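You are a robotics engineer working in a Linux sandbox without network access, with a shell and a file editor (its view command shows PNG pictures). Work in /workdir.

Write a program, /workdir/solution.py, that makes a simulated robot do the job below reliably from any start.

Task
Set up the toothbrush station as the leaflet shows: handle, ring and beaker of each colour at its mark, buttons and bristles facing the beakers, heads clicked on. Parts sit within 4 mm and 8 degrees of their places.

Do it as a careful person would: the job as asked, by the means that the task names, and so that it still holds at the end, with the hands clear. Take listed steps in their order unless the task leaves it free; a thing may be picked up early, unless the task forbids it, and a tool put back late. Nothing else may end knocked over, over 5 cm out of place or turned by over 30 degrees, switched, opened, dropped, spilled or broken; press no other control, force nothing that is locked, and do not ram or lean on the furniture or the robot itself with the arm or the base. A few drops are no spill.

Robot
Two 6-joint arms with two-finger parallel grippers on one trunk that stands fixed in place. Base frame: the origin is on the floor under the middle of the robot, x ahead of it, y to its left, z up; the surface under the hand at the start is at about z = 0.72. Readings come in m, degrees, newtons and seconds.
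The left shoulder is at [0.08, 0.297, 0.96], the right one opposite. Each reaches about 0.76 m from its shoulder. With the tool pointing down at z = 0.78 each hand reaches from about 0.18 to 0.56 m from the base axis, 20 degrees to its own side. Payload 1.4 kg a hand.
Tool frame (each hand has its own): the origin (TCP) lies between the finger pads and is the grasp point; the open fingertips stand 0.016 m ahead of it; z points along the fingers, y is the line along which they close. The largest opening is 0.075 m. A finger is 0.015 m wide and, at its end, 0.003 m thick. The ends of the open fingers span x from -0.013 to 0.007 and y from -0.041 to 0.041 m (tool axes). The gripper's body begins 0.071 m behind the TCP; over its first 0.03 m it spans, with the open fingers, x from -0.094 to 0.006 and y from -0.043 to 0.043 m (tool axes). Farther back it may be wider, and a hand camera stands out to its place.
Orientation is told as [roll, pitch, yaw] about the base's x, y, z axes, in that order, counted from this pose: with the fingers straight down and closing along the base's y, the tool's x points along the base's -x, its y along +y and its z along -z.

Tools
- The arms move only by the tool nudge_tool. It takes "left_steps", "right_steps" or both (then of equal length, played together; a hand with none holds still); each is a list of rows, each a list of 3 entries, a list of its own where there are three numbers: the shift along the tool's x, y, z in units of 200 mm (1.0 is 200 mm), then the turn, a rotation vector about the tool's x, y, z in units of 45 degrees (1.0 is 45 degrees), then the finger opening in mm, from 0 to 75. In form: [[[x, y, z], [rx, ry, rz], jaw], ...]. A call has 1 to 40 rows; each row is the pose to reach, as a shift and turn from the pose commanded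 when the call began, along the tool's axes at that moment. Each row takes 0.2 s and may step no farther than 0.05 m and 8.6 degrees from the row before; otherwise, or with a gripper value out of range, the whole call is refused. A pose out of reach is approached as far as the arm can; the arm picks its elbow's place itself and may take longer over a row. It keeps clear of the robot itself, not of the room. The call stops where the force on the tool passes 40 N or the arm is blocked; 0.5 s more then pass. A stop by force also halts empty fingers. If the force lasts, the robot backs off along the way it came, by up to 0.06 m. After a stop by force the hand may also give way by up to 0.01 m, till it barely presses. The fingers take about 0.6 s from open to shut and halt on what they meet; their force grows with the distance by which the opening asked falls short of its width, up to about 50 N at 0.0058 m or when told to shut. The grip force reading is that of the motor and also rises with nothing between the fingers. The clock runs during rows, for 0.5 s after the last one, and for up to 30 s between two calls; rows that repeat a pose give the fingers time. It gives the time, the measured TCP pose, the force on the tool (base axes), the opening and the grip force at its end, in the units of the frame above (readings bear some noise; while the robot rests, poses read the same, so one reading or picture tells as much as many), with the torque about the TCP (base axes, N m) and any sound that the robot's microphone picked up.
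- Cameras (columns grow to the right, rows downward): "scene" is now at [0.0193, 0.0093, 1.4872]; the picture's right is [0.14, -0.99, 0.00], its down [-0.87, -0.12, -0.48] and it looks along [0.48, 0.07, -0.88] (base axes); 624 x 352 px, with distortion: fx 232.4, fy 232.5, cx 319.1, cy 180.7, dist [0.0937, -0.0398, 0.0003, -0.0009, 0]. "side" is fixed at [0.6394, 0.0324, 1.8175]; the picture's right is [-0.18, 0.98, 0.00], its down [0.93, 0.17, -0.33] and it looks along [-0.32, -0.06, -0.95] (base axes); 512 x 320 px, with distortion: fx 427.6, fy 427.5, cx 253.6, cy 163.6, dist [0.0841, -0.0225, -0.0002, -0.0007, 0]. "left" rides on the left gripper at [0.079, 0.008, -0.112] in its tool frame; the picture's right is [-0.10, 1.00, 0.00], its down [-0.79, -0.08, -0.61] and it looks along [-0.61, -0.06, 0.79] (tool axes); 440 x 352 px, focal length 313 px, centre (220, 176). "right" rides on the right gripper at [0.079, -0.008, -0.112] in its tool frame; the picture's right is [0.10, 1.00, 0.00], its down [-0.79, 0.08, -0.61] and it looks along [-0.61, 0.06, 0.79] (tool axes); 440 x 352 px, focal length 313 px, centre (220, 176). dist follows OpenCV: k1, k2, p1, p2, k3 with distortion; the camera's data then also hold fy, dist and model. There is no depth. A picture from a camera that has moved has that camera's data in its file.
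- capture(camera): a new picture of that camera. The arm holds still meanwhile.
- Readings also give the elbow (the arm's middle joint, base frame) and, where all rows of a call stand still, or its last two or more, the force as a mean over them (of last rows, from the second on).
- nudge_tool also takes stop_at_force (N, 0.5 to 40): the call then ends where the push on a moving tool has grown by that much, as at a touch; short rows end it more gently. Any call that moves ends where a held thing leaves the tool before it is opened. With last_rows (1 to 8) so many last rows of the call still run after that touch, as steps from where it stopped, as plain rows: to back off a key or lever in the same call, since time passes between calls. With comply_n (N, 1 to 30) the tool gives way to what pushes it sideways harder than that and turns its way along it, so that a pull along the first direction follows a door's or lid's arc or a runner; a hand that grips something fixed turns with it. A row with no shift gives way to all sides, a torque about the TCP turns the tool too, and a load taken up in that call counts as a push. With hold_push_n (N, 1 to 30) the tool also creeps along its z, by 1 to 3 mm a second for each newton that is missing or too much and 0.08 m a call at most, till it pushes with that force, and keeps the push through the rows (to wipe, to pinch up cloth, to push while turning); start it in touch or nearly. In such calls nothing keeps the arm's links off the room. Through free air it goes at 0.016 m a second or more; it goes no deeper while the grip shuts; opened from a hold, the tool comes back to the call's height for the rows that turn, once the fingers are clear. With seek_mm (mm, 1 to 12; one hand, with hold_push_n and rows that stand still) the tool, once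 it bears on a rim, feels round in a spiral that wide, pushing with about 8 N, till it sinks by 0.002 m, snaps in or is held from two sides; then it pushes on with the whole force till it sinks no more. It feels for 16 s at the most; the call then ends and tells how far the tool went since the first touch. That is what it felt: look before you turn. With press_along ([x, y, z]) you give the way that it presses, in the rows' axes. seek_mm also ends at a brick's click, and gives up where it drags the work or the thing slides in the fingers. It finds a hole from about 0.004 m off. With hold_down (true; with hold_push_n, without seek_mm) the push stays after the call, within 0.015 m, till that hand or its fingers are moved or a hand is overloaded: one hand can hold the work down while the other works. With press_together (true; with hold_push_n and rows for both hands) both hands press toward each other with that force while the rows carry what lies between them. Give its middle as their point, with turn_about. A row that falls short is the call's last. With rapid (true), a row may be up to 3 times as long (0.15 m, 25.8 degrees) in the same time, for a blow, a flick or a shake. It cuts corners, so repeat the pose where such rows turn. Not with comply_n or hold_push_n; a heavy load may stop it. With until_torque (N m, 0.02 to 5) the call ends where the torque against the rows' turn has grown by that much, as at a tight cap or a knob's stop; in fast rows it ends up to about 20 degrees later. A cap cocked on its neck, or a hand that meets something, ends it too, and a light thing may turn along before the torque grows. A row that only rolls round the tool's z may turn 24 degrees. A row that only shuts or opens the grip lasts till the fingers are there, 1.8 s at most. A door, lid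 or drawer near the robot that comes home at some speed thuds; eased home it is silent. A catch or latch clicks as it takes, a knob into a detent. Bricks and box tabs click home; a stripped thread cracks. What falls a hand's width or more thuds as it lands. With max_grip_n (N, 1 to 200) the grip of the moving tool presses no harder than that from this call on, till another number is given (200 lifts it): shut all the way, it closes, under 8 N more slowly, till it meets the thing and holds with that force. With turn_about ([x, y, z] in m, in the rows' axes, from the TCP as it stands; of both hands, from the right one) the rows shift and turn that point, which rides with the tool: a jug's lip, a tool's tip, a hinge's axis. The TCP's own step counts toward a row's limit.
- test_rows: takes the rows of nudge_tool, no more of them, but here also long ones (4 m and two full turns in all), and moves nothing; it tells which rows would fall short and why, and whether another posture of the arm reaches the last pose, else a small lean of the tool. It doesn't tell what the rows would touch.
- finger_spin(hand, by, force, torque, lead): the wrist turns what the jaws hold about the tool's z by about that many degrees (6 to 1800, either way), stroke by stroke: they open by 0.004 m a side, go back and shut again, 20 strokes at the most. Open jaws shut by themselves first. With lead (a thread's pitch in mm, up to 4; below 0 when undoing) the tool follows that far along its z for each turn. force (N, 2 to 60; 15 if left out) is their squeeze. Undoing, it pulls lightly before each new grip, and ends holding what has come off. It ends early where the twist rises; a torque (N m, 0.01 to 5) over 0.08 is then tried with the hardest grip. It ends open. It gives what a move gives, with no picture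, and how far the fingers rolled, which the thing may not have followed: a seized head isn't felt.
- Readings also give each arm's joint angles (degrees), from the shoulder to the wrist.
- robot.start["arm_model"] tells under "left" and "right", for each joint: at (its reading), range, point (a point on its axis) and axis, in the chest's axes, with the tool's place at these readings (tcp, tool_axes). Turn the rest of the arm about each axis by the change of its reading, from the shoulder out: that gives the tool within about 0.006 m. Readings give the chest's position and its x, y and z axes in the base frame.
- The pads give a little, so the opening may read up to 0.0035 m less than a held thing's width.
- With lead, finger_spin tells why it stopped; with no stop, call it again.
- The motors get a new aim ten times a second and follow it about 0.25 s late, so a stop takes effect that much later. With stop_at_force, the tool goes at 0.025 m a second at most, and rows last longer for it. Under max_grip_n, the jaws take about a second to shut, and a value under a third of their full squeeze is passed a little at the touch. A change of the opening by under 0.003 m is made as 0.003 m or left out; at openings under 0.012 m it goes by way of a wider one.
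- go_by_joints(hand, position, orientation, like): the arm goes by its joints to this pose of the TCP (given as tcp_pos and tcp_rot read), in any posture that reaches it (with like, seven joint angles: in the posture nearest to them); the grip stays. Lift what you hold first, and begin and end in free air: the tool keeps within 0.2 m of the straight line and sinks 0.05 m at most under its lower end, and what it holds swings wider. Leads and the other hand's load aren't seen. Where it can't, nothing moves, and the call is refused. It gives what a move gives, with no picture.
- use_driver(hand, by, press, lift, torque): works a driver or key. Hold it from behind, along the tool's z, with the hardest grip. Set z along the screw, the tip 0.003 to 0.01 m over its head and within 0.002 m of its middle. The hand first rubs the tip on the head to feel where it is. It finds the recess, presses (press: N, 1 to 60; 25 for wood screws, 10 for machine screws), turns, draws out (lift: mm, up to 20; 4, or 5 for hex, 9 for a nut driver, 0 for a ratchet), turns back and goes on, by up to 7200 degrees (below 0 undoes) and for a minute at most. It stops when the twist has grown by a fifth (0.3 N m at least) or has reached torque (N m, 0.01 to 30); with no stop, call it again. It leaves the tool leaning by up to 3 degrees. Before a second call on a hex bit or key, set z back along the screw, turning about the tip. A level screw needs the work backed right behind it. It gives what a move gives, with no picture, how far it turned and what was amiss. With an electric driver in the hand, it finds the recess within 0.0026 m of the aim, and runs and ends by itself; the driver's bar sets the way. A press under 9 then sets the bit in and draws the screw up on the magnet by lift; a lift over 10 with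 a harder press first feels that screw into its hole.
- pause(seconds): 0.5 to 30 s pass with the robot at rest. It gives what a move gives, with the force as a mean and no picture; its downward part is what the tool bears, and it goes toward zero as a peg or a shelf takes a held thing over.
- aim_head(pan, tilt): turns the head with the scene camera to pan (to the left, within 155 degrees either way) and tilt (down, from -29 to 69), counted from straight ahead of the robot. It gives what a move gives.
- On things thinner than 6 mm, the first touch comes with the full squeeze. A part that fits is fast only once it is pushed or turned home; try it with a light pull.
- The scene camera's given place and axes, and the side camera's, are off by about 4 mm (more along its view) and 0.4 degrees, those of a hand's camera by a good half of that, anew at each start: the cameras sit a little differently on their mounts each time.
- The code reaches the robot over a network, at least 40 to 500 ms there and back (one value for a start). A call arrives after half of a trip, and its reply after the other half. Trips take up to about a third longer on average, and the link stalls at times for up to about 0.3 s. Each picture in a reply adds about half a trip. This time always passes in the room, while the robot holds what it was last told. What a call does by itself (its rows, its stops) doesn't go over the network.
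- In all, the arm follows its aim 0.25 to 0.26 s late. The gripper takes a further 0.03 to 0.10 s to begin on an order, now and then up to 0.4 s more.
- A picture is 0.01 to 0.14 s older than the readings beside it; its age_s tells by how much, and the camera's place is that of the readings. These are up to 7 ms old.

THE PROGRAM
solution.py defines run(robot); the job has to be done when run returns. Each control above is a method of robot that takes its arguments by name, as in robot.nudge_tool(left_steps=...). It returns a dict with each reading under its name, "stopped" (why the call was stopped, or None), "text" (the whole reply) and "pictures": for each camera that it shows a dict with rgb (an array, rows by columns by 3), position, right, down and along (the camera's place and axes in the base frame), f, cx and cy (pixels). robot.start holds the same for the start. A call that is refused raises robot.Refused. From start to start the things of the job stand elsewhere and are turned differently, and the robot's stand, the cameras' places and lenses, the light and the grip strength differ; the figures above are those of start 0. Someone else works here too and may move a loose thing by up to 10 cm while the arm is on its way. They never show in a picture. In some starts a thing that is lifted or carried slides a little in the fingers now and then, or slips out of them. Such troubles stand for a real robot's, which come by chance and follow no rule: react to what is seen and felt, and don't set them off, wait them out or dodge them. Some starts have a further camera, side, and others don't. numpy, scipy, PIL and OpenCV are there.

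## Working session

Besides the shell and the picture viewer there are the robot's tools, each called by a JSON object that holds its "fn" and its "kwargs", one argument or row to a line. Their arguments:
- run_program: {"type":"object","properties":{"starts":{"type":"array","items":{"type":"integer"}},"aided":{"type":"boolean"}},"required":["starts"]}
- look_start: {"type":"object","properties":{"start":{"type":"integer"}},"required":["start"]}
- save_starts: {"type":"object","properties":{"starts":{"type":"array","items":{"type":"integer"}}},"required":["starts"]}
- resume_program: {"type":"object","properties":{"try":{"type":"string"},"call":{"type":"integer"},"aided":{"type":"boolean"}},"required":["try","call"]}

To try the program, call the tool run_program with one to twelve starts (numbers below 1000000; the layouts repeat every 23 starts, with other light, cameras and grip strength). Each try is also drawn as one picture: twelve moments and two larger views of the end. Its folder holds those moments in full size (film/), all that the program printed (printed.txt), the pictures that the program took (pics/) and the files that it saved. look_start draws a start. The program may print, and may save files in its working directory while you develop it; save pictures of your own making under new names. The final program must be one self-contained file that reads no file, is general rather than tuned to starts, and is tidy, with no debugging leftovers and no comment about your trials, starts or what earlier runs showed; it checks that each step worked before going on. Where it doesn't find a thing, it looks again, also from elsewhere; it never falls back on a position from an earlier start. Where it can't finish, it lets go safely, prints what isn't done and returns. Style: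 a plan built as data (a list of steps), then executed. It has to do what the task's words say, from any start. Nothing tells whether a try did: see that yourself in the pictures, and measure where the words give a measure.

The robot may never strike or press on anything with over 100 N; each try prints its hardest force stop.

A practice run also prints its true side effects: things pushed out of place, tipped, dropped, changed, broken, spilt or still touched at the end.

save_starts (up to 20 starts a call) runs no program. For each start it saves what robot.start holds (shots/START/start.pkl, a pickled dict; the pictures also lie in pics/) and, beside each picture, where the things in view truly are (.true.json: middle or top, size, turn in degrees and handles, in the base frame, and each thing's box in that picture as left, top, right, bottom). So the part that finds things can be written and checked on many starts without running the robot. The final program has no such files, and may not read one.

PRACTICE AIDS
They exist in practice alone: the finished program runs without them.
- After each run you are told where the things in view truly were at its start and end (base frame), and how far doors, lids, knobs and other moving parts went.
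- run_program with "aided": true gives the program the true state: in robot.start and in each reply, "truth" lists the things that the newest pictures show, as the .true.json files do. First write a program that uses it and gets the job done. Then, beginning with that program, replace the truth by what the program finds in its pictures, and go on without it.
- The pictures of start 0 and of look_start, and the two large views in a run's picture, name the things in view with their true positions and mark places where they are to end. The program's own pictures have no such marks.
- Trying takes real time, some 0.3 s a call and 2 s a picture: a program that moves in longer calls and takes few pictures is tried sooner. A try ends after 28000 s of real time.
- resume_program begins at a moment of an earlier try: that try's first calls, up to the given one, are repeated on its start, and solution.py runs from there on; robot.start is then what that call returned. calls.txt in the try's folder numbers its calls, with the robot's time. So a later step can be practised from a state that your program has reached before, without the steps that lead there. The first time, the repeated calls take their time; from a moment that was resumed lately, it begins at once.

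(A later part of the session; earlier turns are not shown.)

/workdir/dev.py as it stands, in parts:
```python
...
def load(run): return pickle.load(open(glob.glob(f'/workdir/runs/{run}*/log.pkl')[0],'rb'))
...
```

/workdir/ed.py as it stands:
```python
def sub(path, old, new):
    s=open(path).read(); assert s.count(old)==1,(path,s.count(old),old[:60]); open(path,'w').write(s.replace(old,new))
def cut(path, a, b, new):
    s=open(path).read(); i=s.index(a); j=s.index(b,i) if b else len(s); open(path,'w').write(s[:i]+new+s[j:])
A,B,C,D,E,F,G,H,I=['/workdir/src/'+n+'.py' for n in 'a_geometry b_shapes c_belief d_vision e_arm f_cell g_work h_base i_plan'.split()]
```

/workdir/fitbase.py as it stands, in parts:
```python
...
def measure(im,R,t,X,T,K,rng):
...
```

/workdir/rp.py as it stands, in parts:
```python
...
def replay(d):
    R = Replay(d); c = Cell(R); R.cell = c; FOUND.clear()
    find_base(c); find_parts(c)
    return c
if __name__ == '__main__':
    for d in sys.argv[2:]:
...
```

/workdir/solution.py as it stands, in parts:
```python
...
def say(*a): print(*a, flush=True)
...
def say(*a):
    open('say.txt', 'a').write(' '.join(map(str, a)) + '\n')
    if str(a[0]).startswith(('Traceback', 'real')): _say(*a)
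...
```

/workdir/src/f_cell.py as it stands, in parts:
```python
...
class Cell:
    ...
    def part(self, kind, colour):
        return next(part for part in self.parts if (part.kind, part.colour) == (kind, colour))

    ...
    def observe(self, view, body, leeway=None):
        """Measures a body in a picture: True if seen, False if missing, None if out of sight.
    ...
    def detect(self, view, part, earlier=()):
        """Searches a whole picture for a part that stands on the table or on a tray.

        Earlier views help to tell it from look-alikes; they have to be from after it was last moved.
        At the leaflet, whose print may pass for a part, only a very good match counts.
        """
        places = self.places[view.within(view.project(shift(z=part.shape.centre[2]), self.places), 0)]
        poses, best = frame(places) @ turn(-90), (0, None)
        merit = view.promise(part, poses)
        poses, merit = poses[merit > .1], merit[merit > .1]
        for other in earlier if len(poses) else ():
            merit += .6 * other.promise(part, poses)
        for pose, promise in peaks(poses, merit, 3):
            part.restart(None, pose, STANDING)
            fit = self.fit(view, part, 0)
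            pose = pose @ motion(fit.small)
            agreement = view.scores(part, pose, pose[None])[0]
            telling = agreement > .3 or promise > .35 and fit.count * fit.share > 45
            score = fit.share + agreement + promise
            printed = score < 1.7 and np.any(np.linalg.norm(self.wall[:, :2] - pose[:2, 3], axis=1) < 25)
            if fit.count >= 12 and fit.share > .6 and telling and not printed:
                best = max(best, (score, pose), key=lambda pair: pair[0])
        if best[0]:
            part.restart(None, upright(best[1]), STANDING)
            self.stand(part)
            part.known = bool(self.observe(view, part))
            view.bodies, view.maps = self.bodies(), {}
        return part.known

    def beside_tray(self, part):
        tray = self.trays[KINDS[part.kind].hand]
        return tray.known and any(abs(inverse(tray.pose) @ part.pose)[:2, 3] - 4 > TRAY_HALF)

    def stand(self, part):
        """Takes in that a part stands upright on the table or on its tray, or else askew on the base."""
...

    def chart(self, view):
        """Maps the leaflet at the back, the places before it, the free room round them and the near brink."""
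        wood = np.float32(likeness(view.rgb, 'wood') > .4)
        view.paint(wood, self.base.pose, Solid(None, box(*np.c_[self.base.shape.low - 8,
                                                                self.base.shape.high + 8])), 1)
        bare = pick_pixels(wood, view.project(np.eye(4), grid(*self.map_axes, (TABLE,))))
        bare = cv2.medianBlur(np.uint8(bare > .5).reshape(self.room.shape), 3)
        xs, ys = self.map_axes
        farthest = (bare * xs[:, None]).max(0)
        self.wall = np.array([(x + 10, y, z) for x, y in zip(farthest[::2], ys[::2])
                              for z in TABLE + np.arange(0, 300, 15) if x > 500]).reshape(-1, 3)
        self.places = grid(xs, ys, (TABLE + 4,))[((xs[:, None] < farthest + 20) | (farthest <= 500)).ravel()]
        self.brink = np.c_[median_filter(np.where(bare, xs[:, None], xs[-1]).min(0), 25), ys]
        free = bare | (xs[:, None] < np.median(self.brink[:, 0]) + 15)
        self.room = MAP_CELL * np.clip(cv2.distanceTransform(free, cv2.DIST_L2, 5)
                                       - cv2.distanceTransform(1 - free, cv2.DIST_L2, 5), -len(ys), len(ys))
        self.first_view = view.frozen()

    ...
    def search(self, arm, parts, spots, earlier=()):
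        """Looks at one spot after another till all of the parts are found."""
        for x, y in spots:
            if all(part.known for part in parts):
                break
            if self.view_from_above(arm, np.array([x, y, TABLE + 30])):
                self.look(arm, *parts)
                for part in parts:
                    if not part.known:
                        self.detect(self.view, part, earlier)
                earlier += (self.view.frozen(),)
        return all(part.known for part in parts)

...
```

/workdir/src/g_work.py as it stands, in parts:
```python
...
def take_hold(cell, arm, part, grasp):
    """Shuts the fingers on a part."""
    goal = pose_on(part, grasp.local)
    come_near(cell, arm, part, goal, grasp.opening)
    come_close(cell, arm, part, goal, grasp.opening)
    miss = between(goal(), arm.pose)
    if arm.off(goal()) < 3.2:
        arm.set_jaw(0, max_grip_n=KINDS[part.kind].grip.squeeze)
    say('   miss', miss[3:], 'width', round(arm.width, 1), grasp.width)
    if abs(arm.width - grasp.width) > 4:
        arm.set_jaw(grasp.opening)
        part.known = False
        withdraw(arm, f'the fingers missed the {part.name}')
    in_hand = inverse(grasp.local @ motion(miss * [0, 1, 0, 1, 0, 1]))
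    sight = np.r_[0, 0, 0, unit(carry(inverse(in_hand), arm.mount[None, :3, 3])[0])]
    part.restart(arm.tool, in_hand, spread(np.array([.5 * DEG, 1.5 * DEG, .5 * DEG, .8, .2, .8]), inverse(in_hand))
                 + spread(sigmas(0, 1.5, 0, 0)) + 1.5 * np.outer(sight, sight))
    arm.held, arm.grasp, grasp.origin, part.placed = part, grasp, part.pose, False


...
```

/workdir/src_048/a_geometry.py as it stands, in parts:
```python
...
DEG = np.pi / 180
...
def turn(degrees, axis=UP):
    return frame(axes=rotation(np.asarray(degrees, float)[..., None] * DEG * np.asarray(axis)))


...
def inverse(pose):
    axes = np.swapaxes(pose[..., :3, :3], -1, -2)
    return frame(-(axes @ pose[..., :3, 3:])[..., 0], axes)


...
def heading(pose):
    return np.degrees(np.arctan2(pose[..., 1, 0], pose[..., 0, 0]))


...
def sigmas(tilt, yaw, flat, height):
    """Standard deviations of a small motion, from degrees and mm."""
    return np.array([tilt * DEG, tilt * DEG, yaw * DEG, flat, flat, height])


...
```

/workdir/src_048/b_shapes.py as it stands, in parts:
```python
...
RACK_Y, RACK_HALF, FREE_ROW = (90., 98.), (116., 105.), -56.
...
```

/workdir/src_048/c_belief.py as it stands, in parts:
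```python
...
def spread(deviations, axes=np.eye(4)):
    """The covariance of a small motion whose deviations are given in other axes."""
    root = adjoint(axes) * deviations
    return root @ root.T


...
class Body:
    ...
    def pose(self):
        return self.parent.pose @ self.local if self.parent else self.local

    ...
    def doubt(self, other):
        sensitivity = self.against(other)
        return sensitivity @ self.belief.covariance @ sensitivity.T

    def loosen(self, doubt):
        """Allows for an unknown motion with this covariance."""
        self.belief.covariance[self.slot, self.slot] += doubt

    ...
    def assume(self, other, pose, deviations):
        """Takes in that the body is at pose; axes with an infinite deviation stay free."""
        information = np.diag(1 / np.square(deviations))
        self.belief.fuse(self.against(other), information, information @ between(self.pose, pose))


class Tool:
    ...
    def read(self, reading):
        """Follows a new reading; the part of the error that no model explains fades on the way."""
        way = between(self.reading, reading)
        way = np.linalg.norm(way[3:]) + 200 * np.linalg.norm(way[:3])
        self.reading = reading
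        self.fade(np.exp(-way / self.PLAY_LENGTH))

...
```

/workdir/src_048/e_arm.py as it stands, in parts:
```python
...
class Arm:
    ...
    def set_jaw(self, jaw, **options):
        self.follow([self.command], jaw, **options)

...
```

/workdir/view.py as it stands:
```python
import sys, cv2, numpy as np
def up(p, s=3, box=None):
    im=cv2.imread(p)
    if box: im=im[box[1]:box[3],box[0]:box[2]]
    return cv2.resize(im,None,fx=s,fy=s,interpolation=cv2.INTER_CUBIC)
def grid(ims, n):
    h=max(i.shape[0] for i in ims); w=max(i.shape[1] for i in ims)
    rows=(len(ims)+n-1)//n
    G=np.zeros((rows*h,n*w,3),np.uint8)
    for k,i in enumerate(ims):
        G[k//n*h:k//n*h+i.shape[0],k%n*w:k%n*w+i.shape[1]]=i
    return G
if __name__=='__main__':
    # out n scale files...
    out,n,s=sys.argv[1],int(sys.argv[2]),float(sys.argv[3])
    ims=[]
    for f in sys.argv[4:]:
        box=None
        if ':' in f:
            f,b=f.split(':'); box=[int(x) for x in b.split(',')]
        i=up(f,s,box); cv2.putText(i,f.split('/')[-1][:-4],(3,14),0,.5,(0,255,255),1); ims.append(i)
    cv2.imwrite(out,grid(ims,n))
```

```bash
cd /workdir; sed -n '124,140p;181,196p' runs/050_start539/say.txt | cut -c1-200; sed -n '44,63p' runs/050_start539/say.txt | cut -c1-160; python3 dev.py 050_start539 3 2 22 23 24 27 28 29 2>&1 | tail -3; tail -12 dev.py; grep -n -A12 "def handle_shape" src/b_shapes.py
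```

```text
== set in the green handle 1 527s
   vantage [80 310 20 0] [80 350 28 0] [96 350 36 0]
 #171 v32 R: base n498 0.95 x3 d0.7; pink handle n24 0.83 x0 d0.1; green handle n60 0.98 x1 d0.4
 #173 v33 L: base n327 0.97 x0 d0.5; pink handle n138 0.93 x0 d0.2; green handle n175 0.90 x6 d0.7
 #174 v34 R: base n501 0.95 x0 d0.1; pink handle n71 0.82 x0 d0.0; green handle n74 0.86 x4 d0.1
   vantage [104 310 20 0] [96 350 36 0] [48 350 12 18]
 #176 v35 R: base n385 0.95 x2 d1.6; pink handle n68 0.93 x0 d0.0; green handle n75 0.68 x1/n73 0.77 x1/n73 0.77 x1/n75 0.72 x10/n73 0.71 x33/n89 0.38 x1/n82 0.45 x1/n75 0.73 x6 d10.7
 #178 v36 L: base n329 0.97 x0 d0.2; pink handle n133 0.94 x0 d0.1; green handle n172 0.87 x4 d0.5
 #179 v37 R: base n393 0.96 x0 d0.1; pink handle n68 0.93 x0 d0.0; green handle n73 0.74 x2/n74 0.72 x1/n73 0.81 x10/n74 0.76 x28/n89 0.45 x1/n81 0.43 x1/n73 0.79 x6 d10.1
 #182 v38 L: base n300 0.99 x3 d1.3; pink handle n177 0.91 x0 d0.3; green handle n163 0.84 x2 d0.4
   slid green handle [-1.   0.  -1.1  0.5  0.7  1.9]
 #184 v39 R: base n369 0.94 x0 d0.1; pink handle MISS n33 0.39 x0/n33 0.39 x0 d0.2; green handle n75 0.47 x2/n76 0.68 x2/n76 0.68 x2/n76 0.63 x5/n63 0.60 x3/n58 0.58 x3/n57 0.47 x2/n75 0.73 x7 d10.1
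   above [ 1.1  1.5 29.2] rot [ 3.2 -3.8 -2.3]
   peck [0. 0.] -> [-0.3  0.9 24.8] [-1.4  1.   2.1]
   above [ 2.   1.9 28.2] rot [ 3.8 -3.9  0.1]
   peck [0.7 1.1] -> [-1.1  1.3 25. ] [-1.3  0.8  2.1]
   above [ 1.4  2.9 28.9] rot [ 4.1 -4.2  0. ]
== set in the green handle 2 899s
   vantage [88 310 20 0] [88 350 28 18] [104 310 20 0]
 #272 v42 R: base n512 0.87 x1 d1.0; green handle n64 0.91 x4 d1.6
 #274 v43 L: base n378 0.96 x1 d1.0; pink handle n135 0.91 x0 d0.2; green handle n178 0.89 x8 d1.6
 #275 v44 R: base n513 0.88 x0 d0.2; pink handle n73 0.92 x1 d0.3; green handle n73 0.62 x3/n71 0.65 x0/n71 0.65 x0/n72 0.62 x7/n78 0.44 x1/n84 0.36 x1/n92 0.25 x0/n72 0.64 x8 d12.2
   vantage [48 350 12 18] [56 350 20 18] [56 400 28 -18]
 #277 v45 R: base n531 0.96 x2 d2.1; pink handle n35 1.00 x0 d0.1; green handle n42 0.71 x0/n38 0.87 x1/n39 0.85 x10/n40 0.82 x31/n67 0.31 x0/n63 0.35 x0/n38 0.82 x6 d11.5
 #279 v46 L: base n189 1.00 x4 d1.3; pink handle n128 0.90 x0 d0.2; green handle n154 0.84 x1 d0.3
 #280 v47 R: base n532 0.95 x0 d0.1; pink handle n50 0.92 x0 d0.2
 #283 v48 L: base n292 1.00 x0 d0.3; pink handle n176 0.87 x1 d0.3; green handle n157 0.85 x1 d0.4
 #285 v49 R: base n517 0.96 x0 d0.1; pink handle n40 0.97 x0 d0.1; green handle n42 0.90 x2 d0.6
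   above [ 1.8  1.7 28.2] rot [ 4.  -4.1 -0.1]
   peck [0. 0.] -> [-2.8  0.5 23.6] [-0.5  0.9  0.9]
   above [ 2.1  2.8 28.3] rot [ 4.  -3.9 -0. ]
   peck [0.7 1.1] -> [-1.9  1.  23.4] [ 0.3 -1.2  0.6]
   above [ 0.9  2.5 28.4] rot [ 3.9 -4.1  0.1]
== set in the pink handle 0 51s
   vantage [16 340 55 0] [24 340 45 0] [40 340 55 0]
 #30 v11 L: base n206 0.75 x0 d0.9; left tray n139 0.97 x0 d0.4
   grasp 72 34 90.0 0.0
 #32 v12 L: pink handle n148 0.93 x4 d4.0
 #35 v13 L: pink handle n136 0.98 x0 d0.6
   miss [ 0.3 -0.5  0.2] width 23.5 23.6
   lifted lag 9.4
 #39 v14 L: pink handle n140 0.79 x2/n151 0.76 x1/n135 0.59 x0/n142 0.53 x0/n135 0.53 x0/n136 0.54 x4/n144 0.80 x6 d11.3
   vantage [80 310 20 0] [80 350 28 0] [96 310 28 0]
 #41 v15 R: base n606 1.00 x0 d1.4; pink handle n12 0.92 x0 d0.9
 #44 v16 L: base n408 0.99 x2 d2.2; pink handle n132 0.91 x0 d0.1
 #45 v17 R: base n603 0.99 x0 d0.2; pink handle n56 1.00 x5 d1.4
 #48 v18 L: base n457 1.00 x1 d0.8; pink handle n128 0.87 x2 d0.6
 #50 v19 R: base n559 0.99 x0 d0.1; pink handle n53 0.94 x1 d0.4
   above [ 1.4  1.8 28.6] rot [ 4.  -3.8  0.1]
   peck [0. 0.] -> [-0.7 -0.4 18.7] [-0.1  0.8 -1.2]
   push 2 [-0.4  0.6 -0.4] [0.3 0.1 0. ] [-0.7 -0.6  2. ]
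 #58 v20 R: base n555 0.99 x1 d0.4; pink handle n75 0.89 x2 d1.6
   left [0.4 0.5 0.2] rot [0.1 0.  0.1]
                    if racks: b.sunk=22
    return items
def sheet(items,n=6,s=2,w=65,h=115,cols=6):
    cv2.imwrite('v/a.png',tiles([overlay(v,[b],s=s,box=around(v,b,w,h)) for v,b in items[::max(1,len(items)//n)][:n]],cols))
if __name__=='__main__':
    # run columns scale views...
    L=load(sys.argv[1]); ims=[]
    for a in sys.argv[4:]:
        k,*r=a.split(':'); v=restore(L['views'][int(k)]); bx=None
        if r: bx=around(v,[b for b in v.bodies if r[0] in b.name][0],*map(int,r[1:]))
        ims.append(overlay(v,s=int(sys.argv[3]),box=bx,label='v'+k,wire=True))
    cv2.imwrite('v/a.png',tiles(ims,int(sys.argv[2])))
115:def handle_shape(colour):
116-    button = lathe([(9.5, 5.5), (10.7, 5.5)])[:, [0, 2, 1]] * [1, -1, 1] + [0, 0, 83.6]
117-    return Shape([Solid(colour, bevelled([(0, 10.8, 8.6, 4.4), (1.5, 11.9, 9.7, 5),
118-                                          (SHOULDER_Z - 2, 11.9, 9.7, 5), (SHOULDER_Z, 10.5, 8.3, 4.5)])),
119-                  Solid('white', button),
120-                  Solid('white', lathe([(SHOULDER_Z, 5.4), (COLLAR_TOP, 5.4)])),
121-                  Solid(None, lathe([(COLLAR_TOP, 2.2), (SHAFT_TOP, 2.2)]))])
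122-
123-
124-def ring_shape(colour):
125-    return Shape([Solid(colour, lathe([(0, 8.9), (.6, 9.5), (7.4, 9.5), (RING_HEIGHT, 8.9)]))])
126-
127-
```

View /workdir/v/a.png

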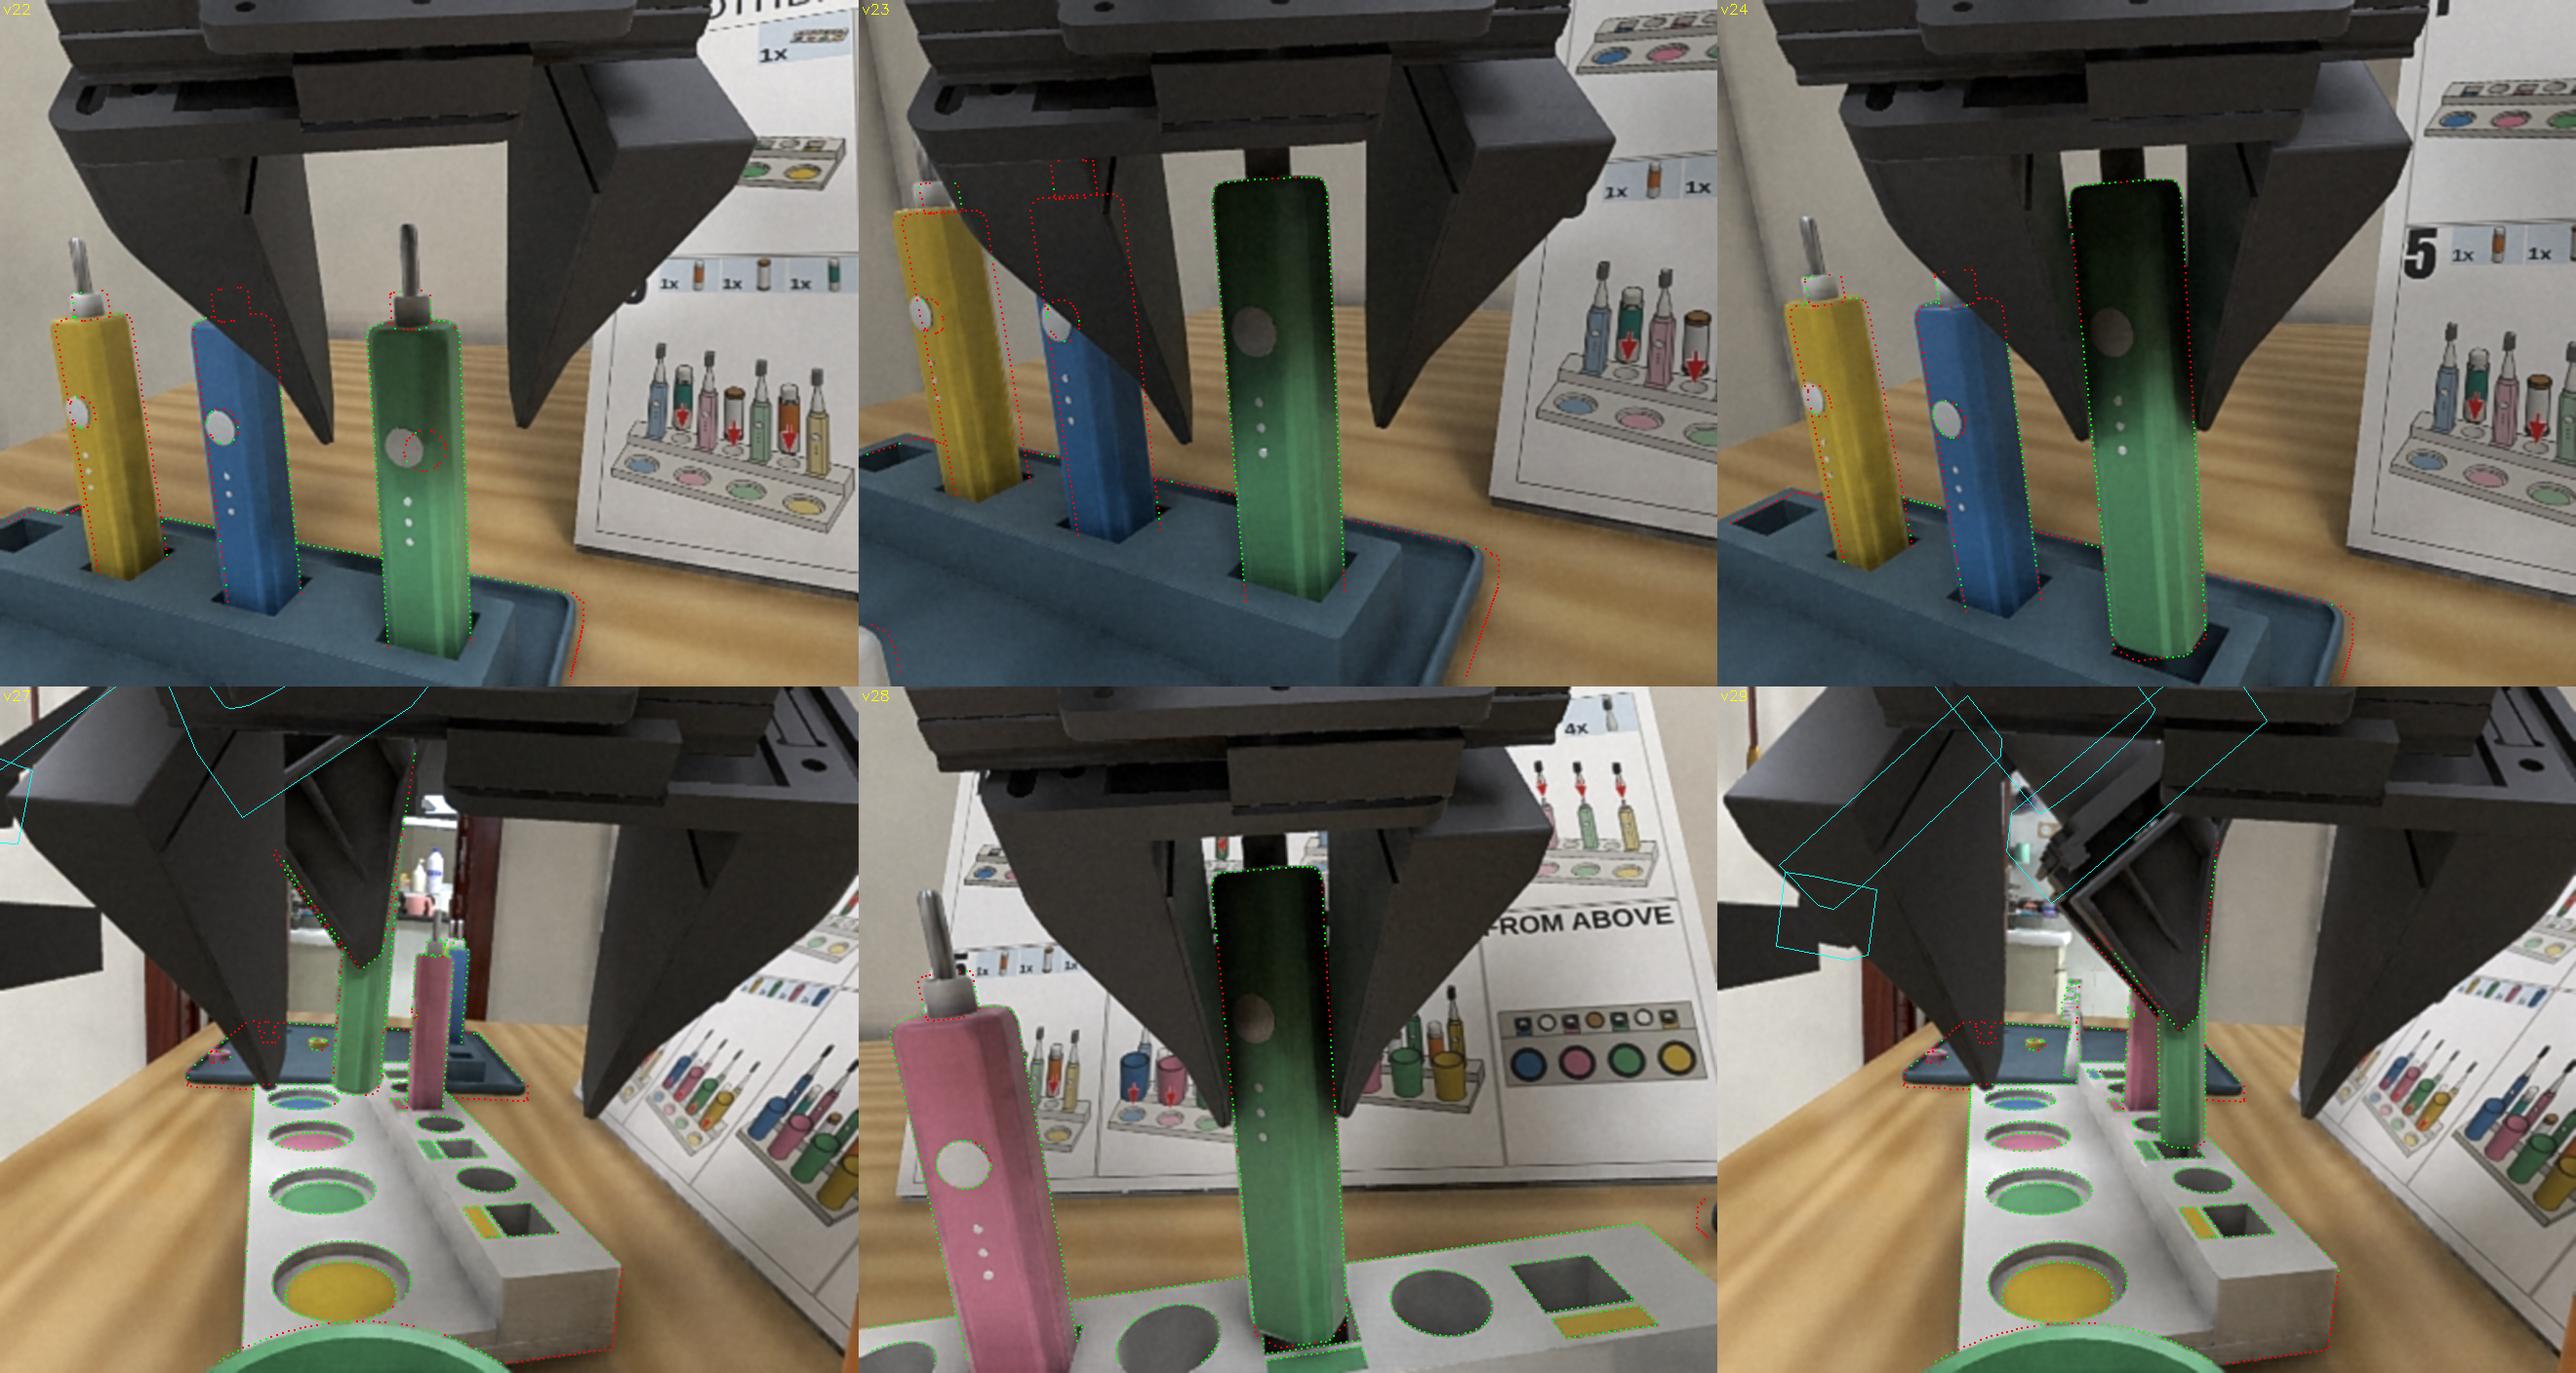

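```bash
cd /workdir; cat > t83.py <<'EOF'
from dev import *
import re
L=load('050_start539')
print([(i, round(heading([b for b in s['bodies'] if b[0]=='green handle'][0][1]))) for i,s in enumerate(L['views'][:26]) if any(b[0]=='green handle' for b in s['bodies'])])
rows=[]
for d in sorted(glob.glob('runs/04[4-9]_*/log.pkl')+glob.glob('runs/050_*/log.pkl')):
    L=pickle.load(open(d,'rb'))
    s=[s for s in L['views'] if s['note'].startswith('set in')]
    if not s: continue
    s=s[0]; t=[b for b in s['bodies'] if b[0]=='left tray']
    if not t: print(d,'no tray'); continue
    H=[inverse(t[0][1])@b[1] for b in s['bodies'] if b[2]=='handle']
    w=re.findall(r'width (\S+) 23.6',open(d.replace('log.pkl','say.txt')).read())
    print(d[5:18],'tray %.1f'%heading(t[0][1]),'yaw',[round(heading(h)) for h in H],'y',[round(h[1,3]) for h in H],'w',' '.join(w))
print(RACK_Y)
EOF
python3 t83.py
```

```text
[(5, -64), (6, -64), (7, -64), (8, -64), (9, -64), (10, -64), (11, -64), (12, -64), (13, -64), (14, -64), (15, -64), (16, -64), (17, -64), (18, -64), (19, -64), (20, -64), (21, -64), (22, -57), (23, -58), (24, -58), (25, -59)]
044_start460/ tray -90.6 yaw [0, 3, -1, -1] y [86, 86, 87, 86] w 23.4 23.8 23.4 23.4
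044_start463/ tray -90.0 yaw [0, -1, -1, 0] y [87, 90, 88, 90] w 23.4 23.6 23.6 23.6
044_start464/ tray -92.5 yaw [-2, 5, 0, 2] y [89, 92, 91, 92] w 23.3 23.5 23.5 23.5
044_start465/ tray -90.3 yaw [-1, 0, -1, 0] y [87, 89, 87, 88] w 23.5 23.5 23.5 23.5
044_start467/ tray -90.4 yaw [-2, 0, 0, -1] y [86, 85, 87, 88] w 23.5 23.5 23.5 23.5
044_start468/ tray -90.5 yaw [2, 0, -9, 0] y [87, 86, 86, 88] w 23.4 23.4 23.8 23.4
044_start471/ tray -89.9 yaw [-1, 9, -1, -1] y [87, 89, 88, 89] w 23.4 23.4 23.4 23.4
044_start475/ tray -89.0 yaw [-2, 1, 0, -2] y [88, 89, 87, 88] w 23.5 23.5 23.5 23.5 23.5
044_start476/ tray -91.5 yaw [-1, 2, -1, 2] y [87, 87, 86, 89] w 23.5 23.5 23.5 23.5
044_start477/ tray -89.1 yaw [-3, -6, -1, 1] y [91, 95, 90, 92] w 23.3 23.5 23.5 23.5
044_start481/ tray -90.3 yaw [-2, 0, -2, 1] y [86, 87, 87, 86] w 23.5 23.5 23.5 23.5
044_start482/ tray -87.4 yaw [-5, 0, -3, 1] y [89, 87, 87, 87] w 23.6 23.4 23.6 23.6
046_start485/ tray -90.0 yaw [-2, 2, 0, -2] y [88, 86, 88, 87] w 23.4 23.4 23.4 23.4
046_start489/ tray -91.2 yaw [-2, 4, -1, 0] y [87, 86, 87, 88] w 23.4 23.4 23.4 23.4
047_start507/ tray -88.4 yaw [0, 4, 0, 0] y [86, 87, 88, 86] w 23.4 23.8 23.4 23.4
047_start508/ tray -90.4 yaw [-3, 1, 2, -2] y [87, 87, 88, 88] w 23.7 23.5 23.5 23.7
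047_start512/ tray -91.2 yaw [-2, 0, -1, -1] y [88, 89, 88, 88] w 23.5 23.5 23.5 23.5
047_start515/ tray -90.5 yaw [2, 0, 0, 1] y [86, 87, 83, 88] w 23.4 23.4 23.4 23.4
047_start516/ tray -90.2 yaw [1, -1, -1, 1] y [87, 88, 87, 87] w 23.3 23.5 23.5 23.3
047_start518/ tray -89.3 yaw [2, -1, -4, 1] y [88, 88, 87, 88] w 23.5 23.5 23.5 23.5
047_start519/ tray -90.0 yaw [-1, -1, -2, -1] y [87, 88, 86, 88] w 23.4 23.4 23.4 23.4
047_start520/ tray -90.7 yaw [-2, 8, 1, 0] y [87, 87, 86, 88] w 23.5 23.5 23.5 23.5
047_start524/ tray -90.0 yaw [-3, 0, 1, -1] y [87, 86, 87, 86] w 23.8 23.6 23.4 23.6
047_start525/ tray -89.1 yaw [-3, 2, 1, -1] y [87, 88, 87, 88] w 23.6 23.6 23.4 23.4
047_start526/ tray -89.5 yaw [-1, 6, -1, -1] y [87, 86, 87, 88] w 23.5 23.3 23.5 23.5
047_start528/ tray -87.4 yaw [-5, 1, 0, -2] y [89, 87, 88, 88] w 23.4 23.4 23.4 23.4
049_start530/ tray -88.3 yaw [0, 3, -1, -1] y [86, 87, 88, 86] w 
049_start531/ tray -89.8 yaw [-3, 2, 3, -3] y [87, 87, 88, 86] w 
049_start532/ tray -90.1 yaw [-2, -2, -2, 0] y [87, 89, 89, 89] w 
049_start533/ tray -90.1 yaw [-1, -2, 2, -1] y [86, 86, 87, 87] w 
049_start534/ tray -90.1 yaw [-1, 4, -2, 0] y [86, 87, 87, 88] w 
049_start535/ tray -90.9 yaw [-3, 1, -1, 0] y [88, 88, 88, 88] w 
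049_start536/ tray -90.7 yaw [0, -1, 2, -1] y [87, 87, 86, 86] w 
049_start537/ tray -90.9 yaw [1, 2, -4, -1] y [88, 86, 82, 87] w 
050_start538/ tray -90.3 yaw [1, 0, -3, -1] y [87, 86, 86, 88] w 23.5 23.5
050_start539/ tray -90.4 yaw [0, 0, 26, -1] y [87, 88, 86, 88] w 23.5 25.3
050_start540/ tray -89.5 yaw [1, 8, -1, -2] y [87, 89, 88, 88] w 23.4 23.4
050_start541/ tray -89.3 yaw [1, -1, -2, 1] y [87, 89, 88, 90] w 23.3 23.3
050_start542/ tray -90.0 yaw [-2, -2, -4, 0] y [87, 87, 87, 87] w 23.5 23.7
050_start543/ tray -90.6 yaw [0, 5, 0, 1] y [87, 88, 88, 87] w 23.5 23.5
(90.0, 98.0)
```

```bash
cd /workdir; cat > edit4.py <<'EOF'
from ed import *
sub(F, """    def chart(self, view):
""", """    def square_up(self, part):
        \"\"\"Takes in that a handle in its rack faces as the tray does, which is far easier to measure.\"\"\"
        tray = self.trays[0]
        if (part.kind == 'handle' and tray.known and not self.beside_tray(part)
                and abs((inverse(tray.pose) @ part.pose)[1, 3] - RACK_Y[0]) < 12):
            part.loosen(spread(sigmas(0, 25, 0, 0)))
            part.assume(tray, part.pose @ turn(heading(tray.pose) - heading(part.pose)),
                        sigmas(np.inf, 1.5, np.inf, np.inf))

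    def chart(self, view):
""")
sub(F, """            self.stand(part)
            part.known = bool(self.observe(view, part))
""", """            self.stand(part)
            part.known = bool(self.observe(view, part))
            self.square_up(part)
""")
sub(F, """        for part in parts:
            if part.known and self.beside_tray(part):
                self.stand(part)
""", """        for part in [part for part in parts if part.known]:
            if self.beside_tray(part):
                self.stand(part)
            self.square_up(part)
""")
sub(G, """    if abs(arm.width - grasp.width) > 4:
        arm.set_jaw(grasp.opening)
""", """    by_its_bevels = part.kind == 'handle' and arm.width > grasp.width + 1.1 and cell.attempt < 3
    if abs(arm.width - grasp.width) > 4 or by_its_bevels:
        arm.set_jaw(grasp.opening)
""")
EOF
python3 edit4.py; cat > t84.py <<'EOF'
import sys
sys.argv=['rp.py','src']
exec(open('rp.py').read().replace("if __name__ == '__main__':", "if 0:"))
for d in ('runs/050_start539','runs/044_start468','runs/044_start471','runs/048_start1004'):
    c=replay(d); print(d, round(heading(c.trays[0].pose),1), [(round(heading(p.pose),1), p.pose[:3,3].round(), round(np.sqrt(p.doubt(c.trays[0])[2,2])/DEG,1)) for p in c.parts if p.kind=='handle'])
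EOF
python3 t84.py; python3 final.py
```

```text
runs/050_start539 -90.4 [(np.float64(-90.4), array([517., 384., 726.]), np.float64(1.5)), (np.float64(-90.4), array([519., 508., 725.]), np.float64(1.5)), (np.float64(-90.4), array([519., 321., 725.]), np.float64(1.5)), (np.float64(-90.4), array([519., 446., 725.]), np.float64(1.5))]
runs/044_start468 -90.6 [(np.float64(-90.6), array([619., 379., 725.]), np.float64(1.5)), (np.float64(-90.6), array([620., 503., 725.]), np.float64(1.5)), (np.float64(-90.6), array([615., 317., 725.]), np.float64(1.5)), (np.float64(-90.6), array([621., 442., 724.]), np.float64(1.5))]
runs/044_start471 -89.9 [(np.float64(-89.9), array([462., 376., 726.]), np.float64(1.5)), (np.float64(-89.9), array([464., 501., 726.]), np.float64(1.5)), (np.float64(-89.9), array([463., 314., 726.]), np.float64(1.5)), (np.float64(-90.0), array([465., 438., 725.]), np.float64(1.5))]
runs/048_start1004 -89.0 [(np.float64(-89.0), array([563., 241., 725.]), np.float64(1.5)), (np.float64(-89.0), array([560., 365., 726.]), np.float64(1.5)), (np.float64(-89.0), array([564., 179., 725.]), np.float64(1.5)), (np.float64(-89.0), array([562., 302., 725.]), np.float64(1.5))]
2355 lines; longest 119 ; over 120: []
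unused attribute __doc__
undefined []
suspicious []
blank runs 0
```

```bash
cd /workdir; cp solution.py final_v2.py; grep -c "say(" solution.py; python3 -c "import solution; print('ok')"
```

```text
0
ok
```

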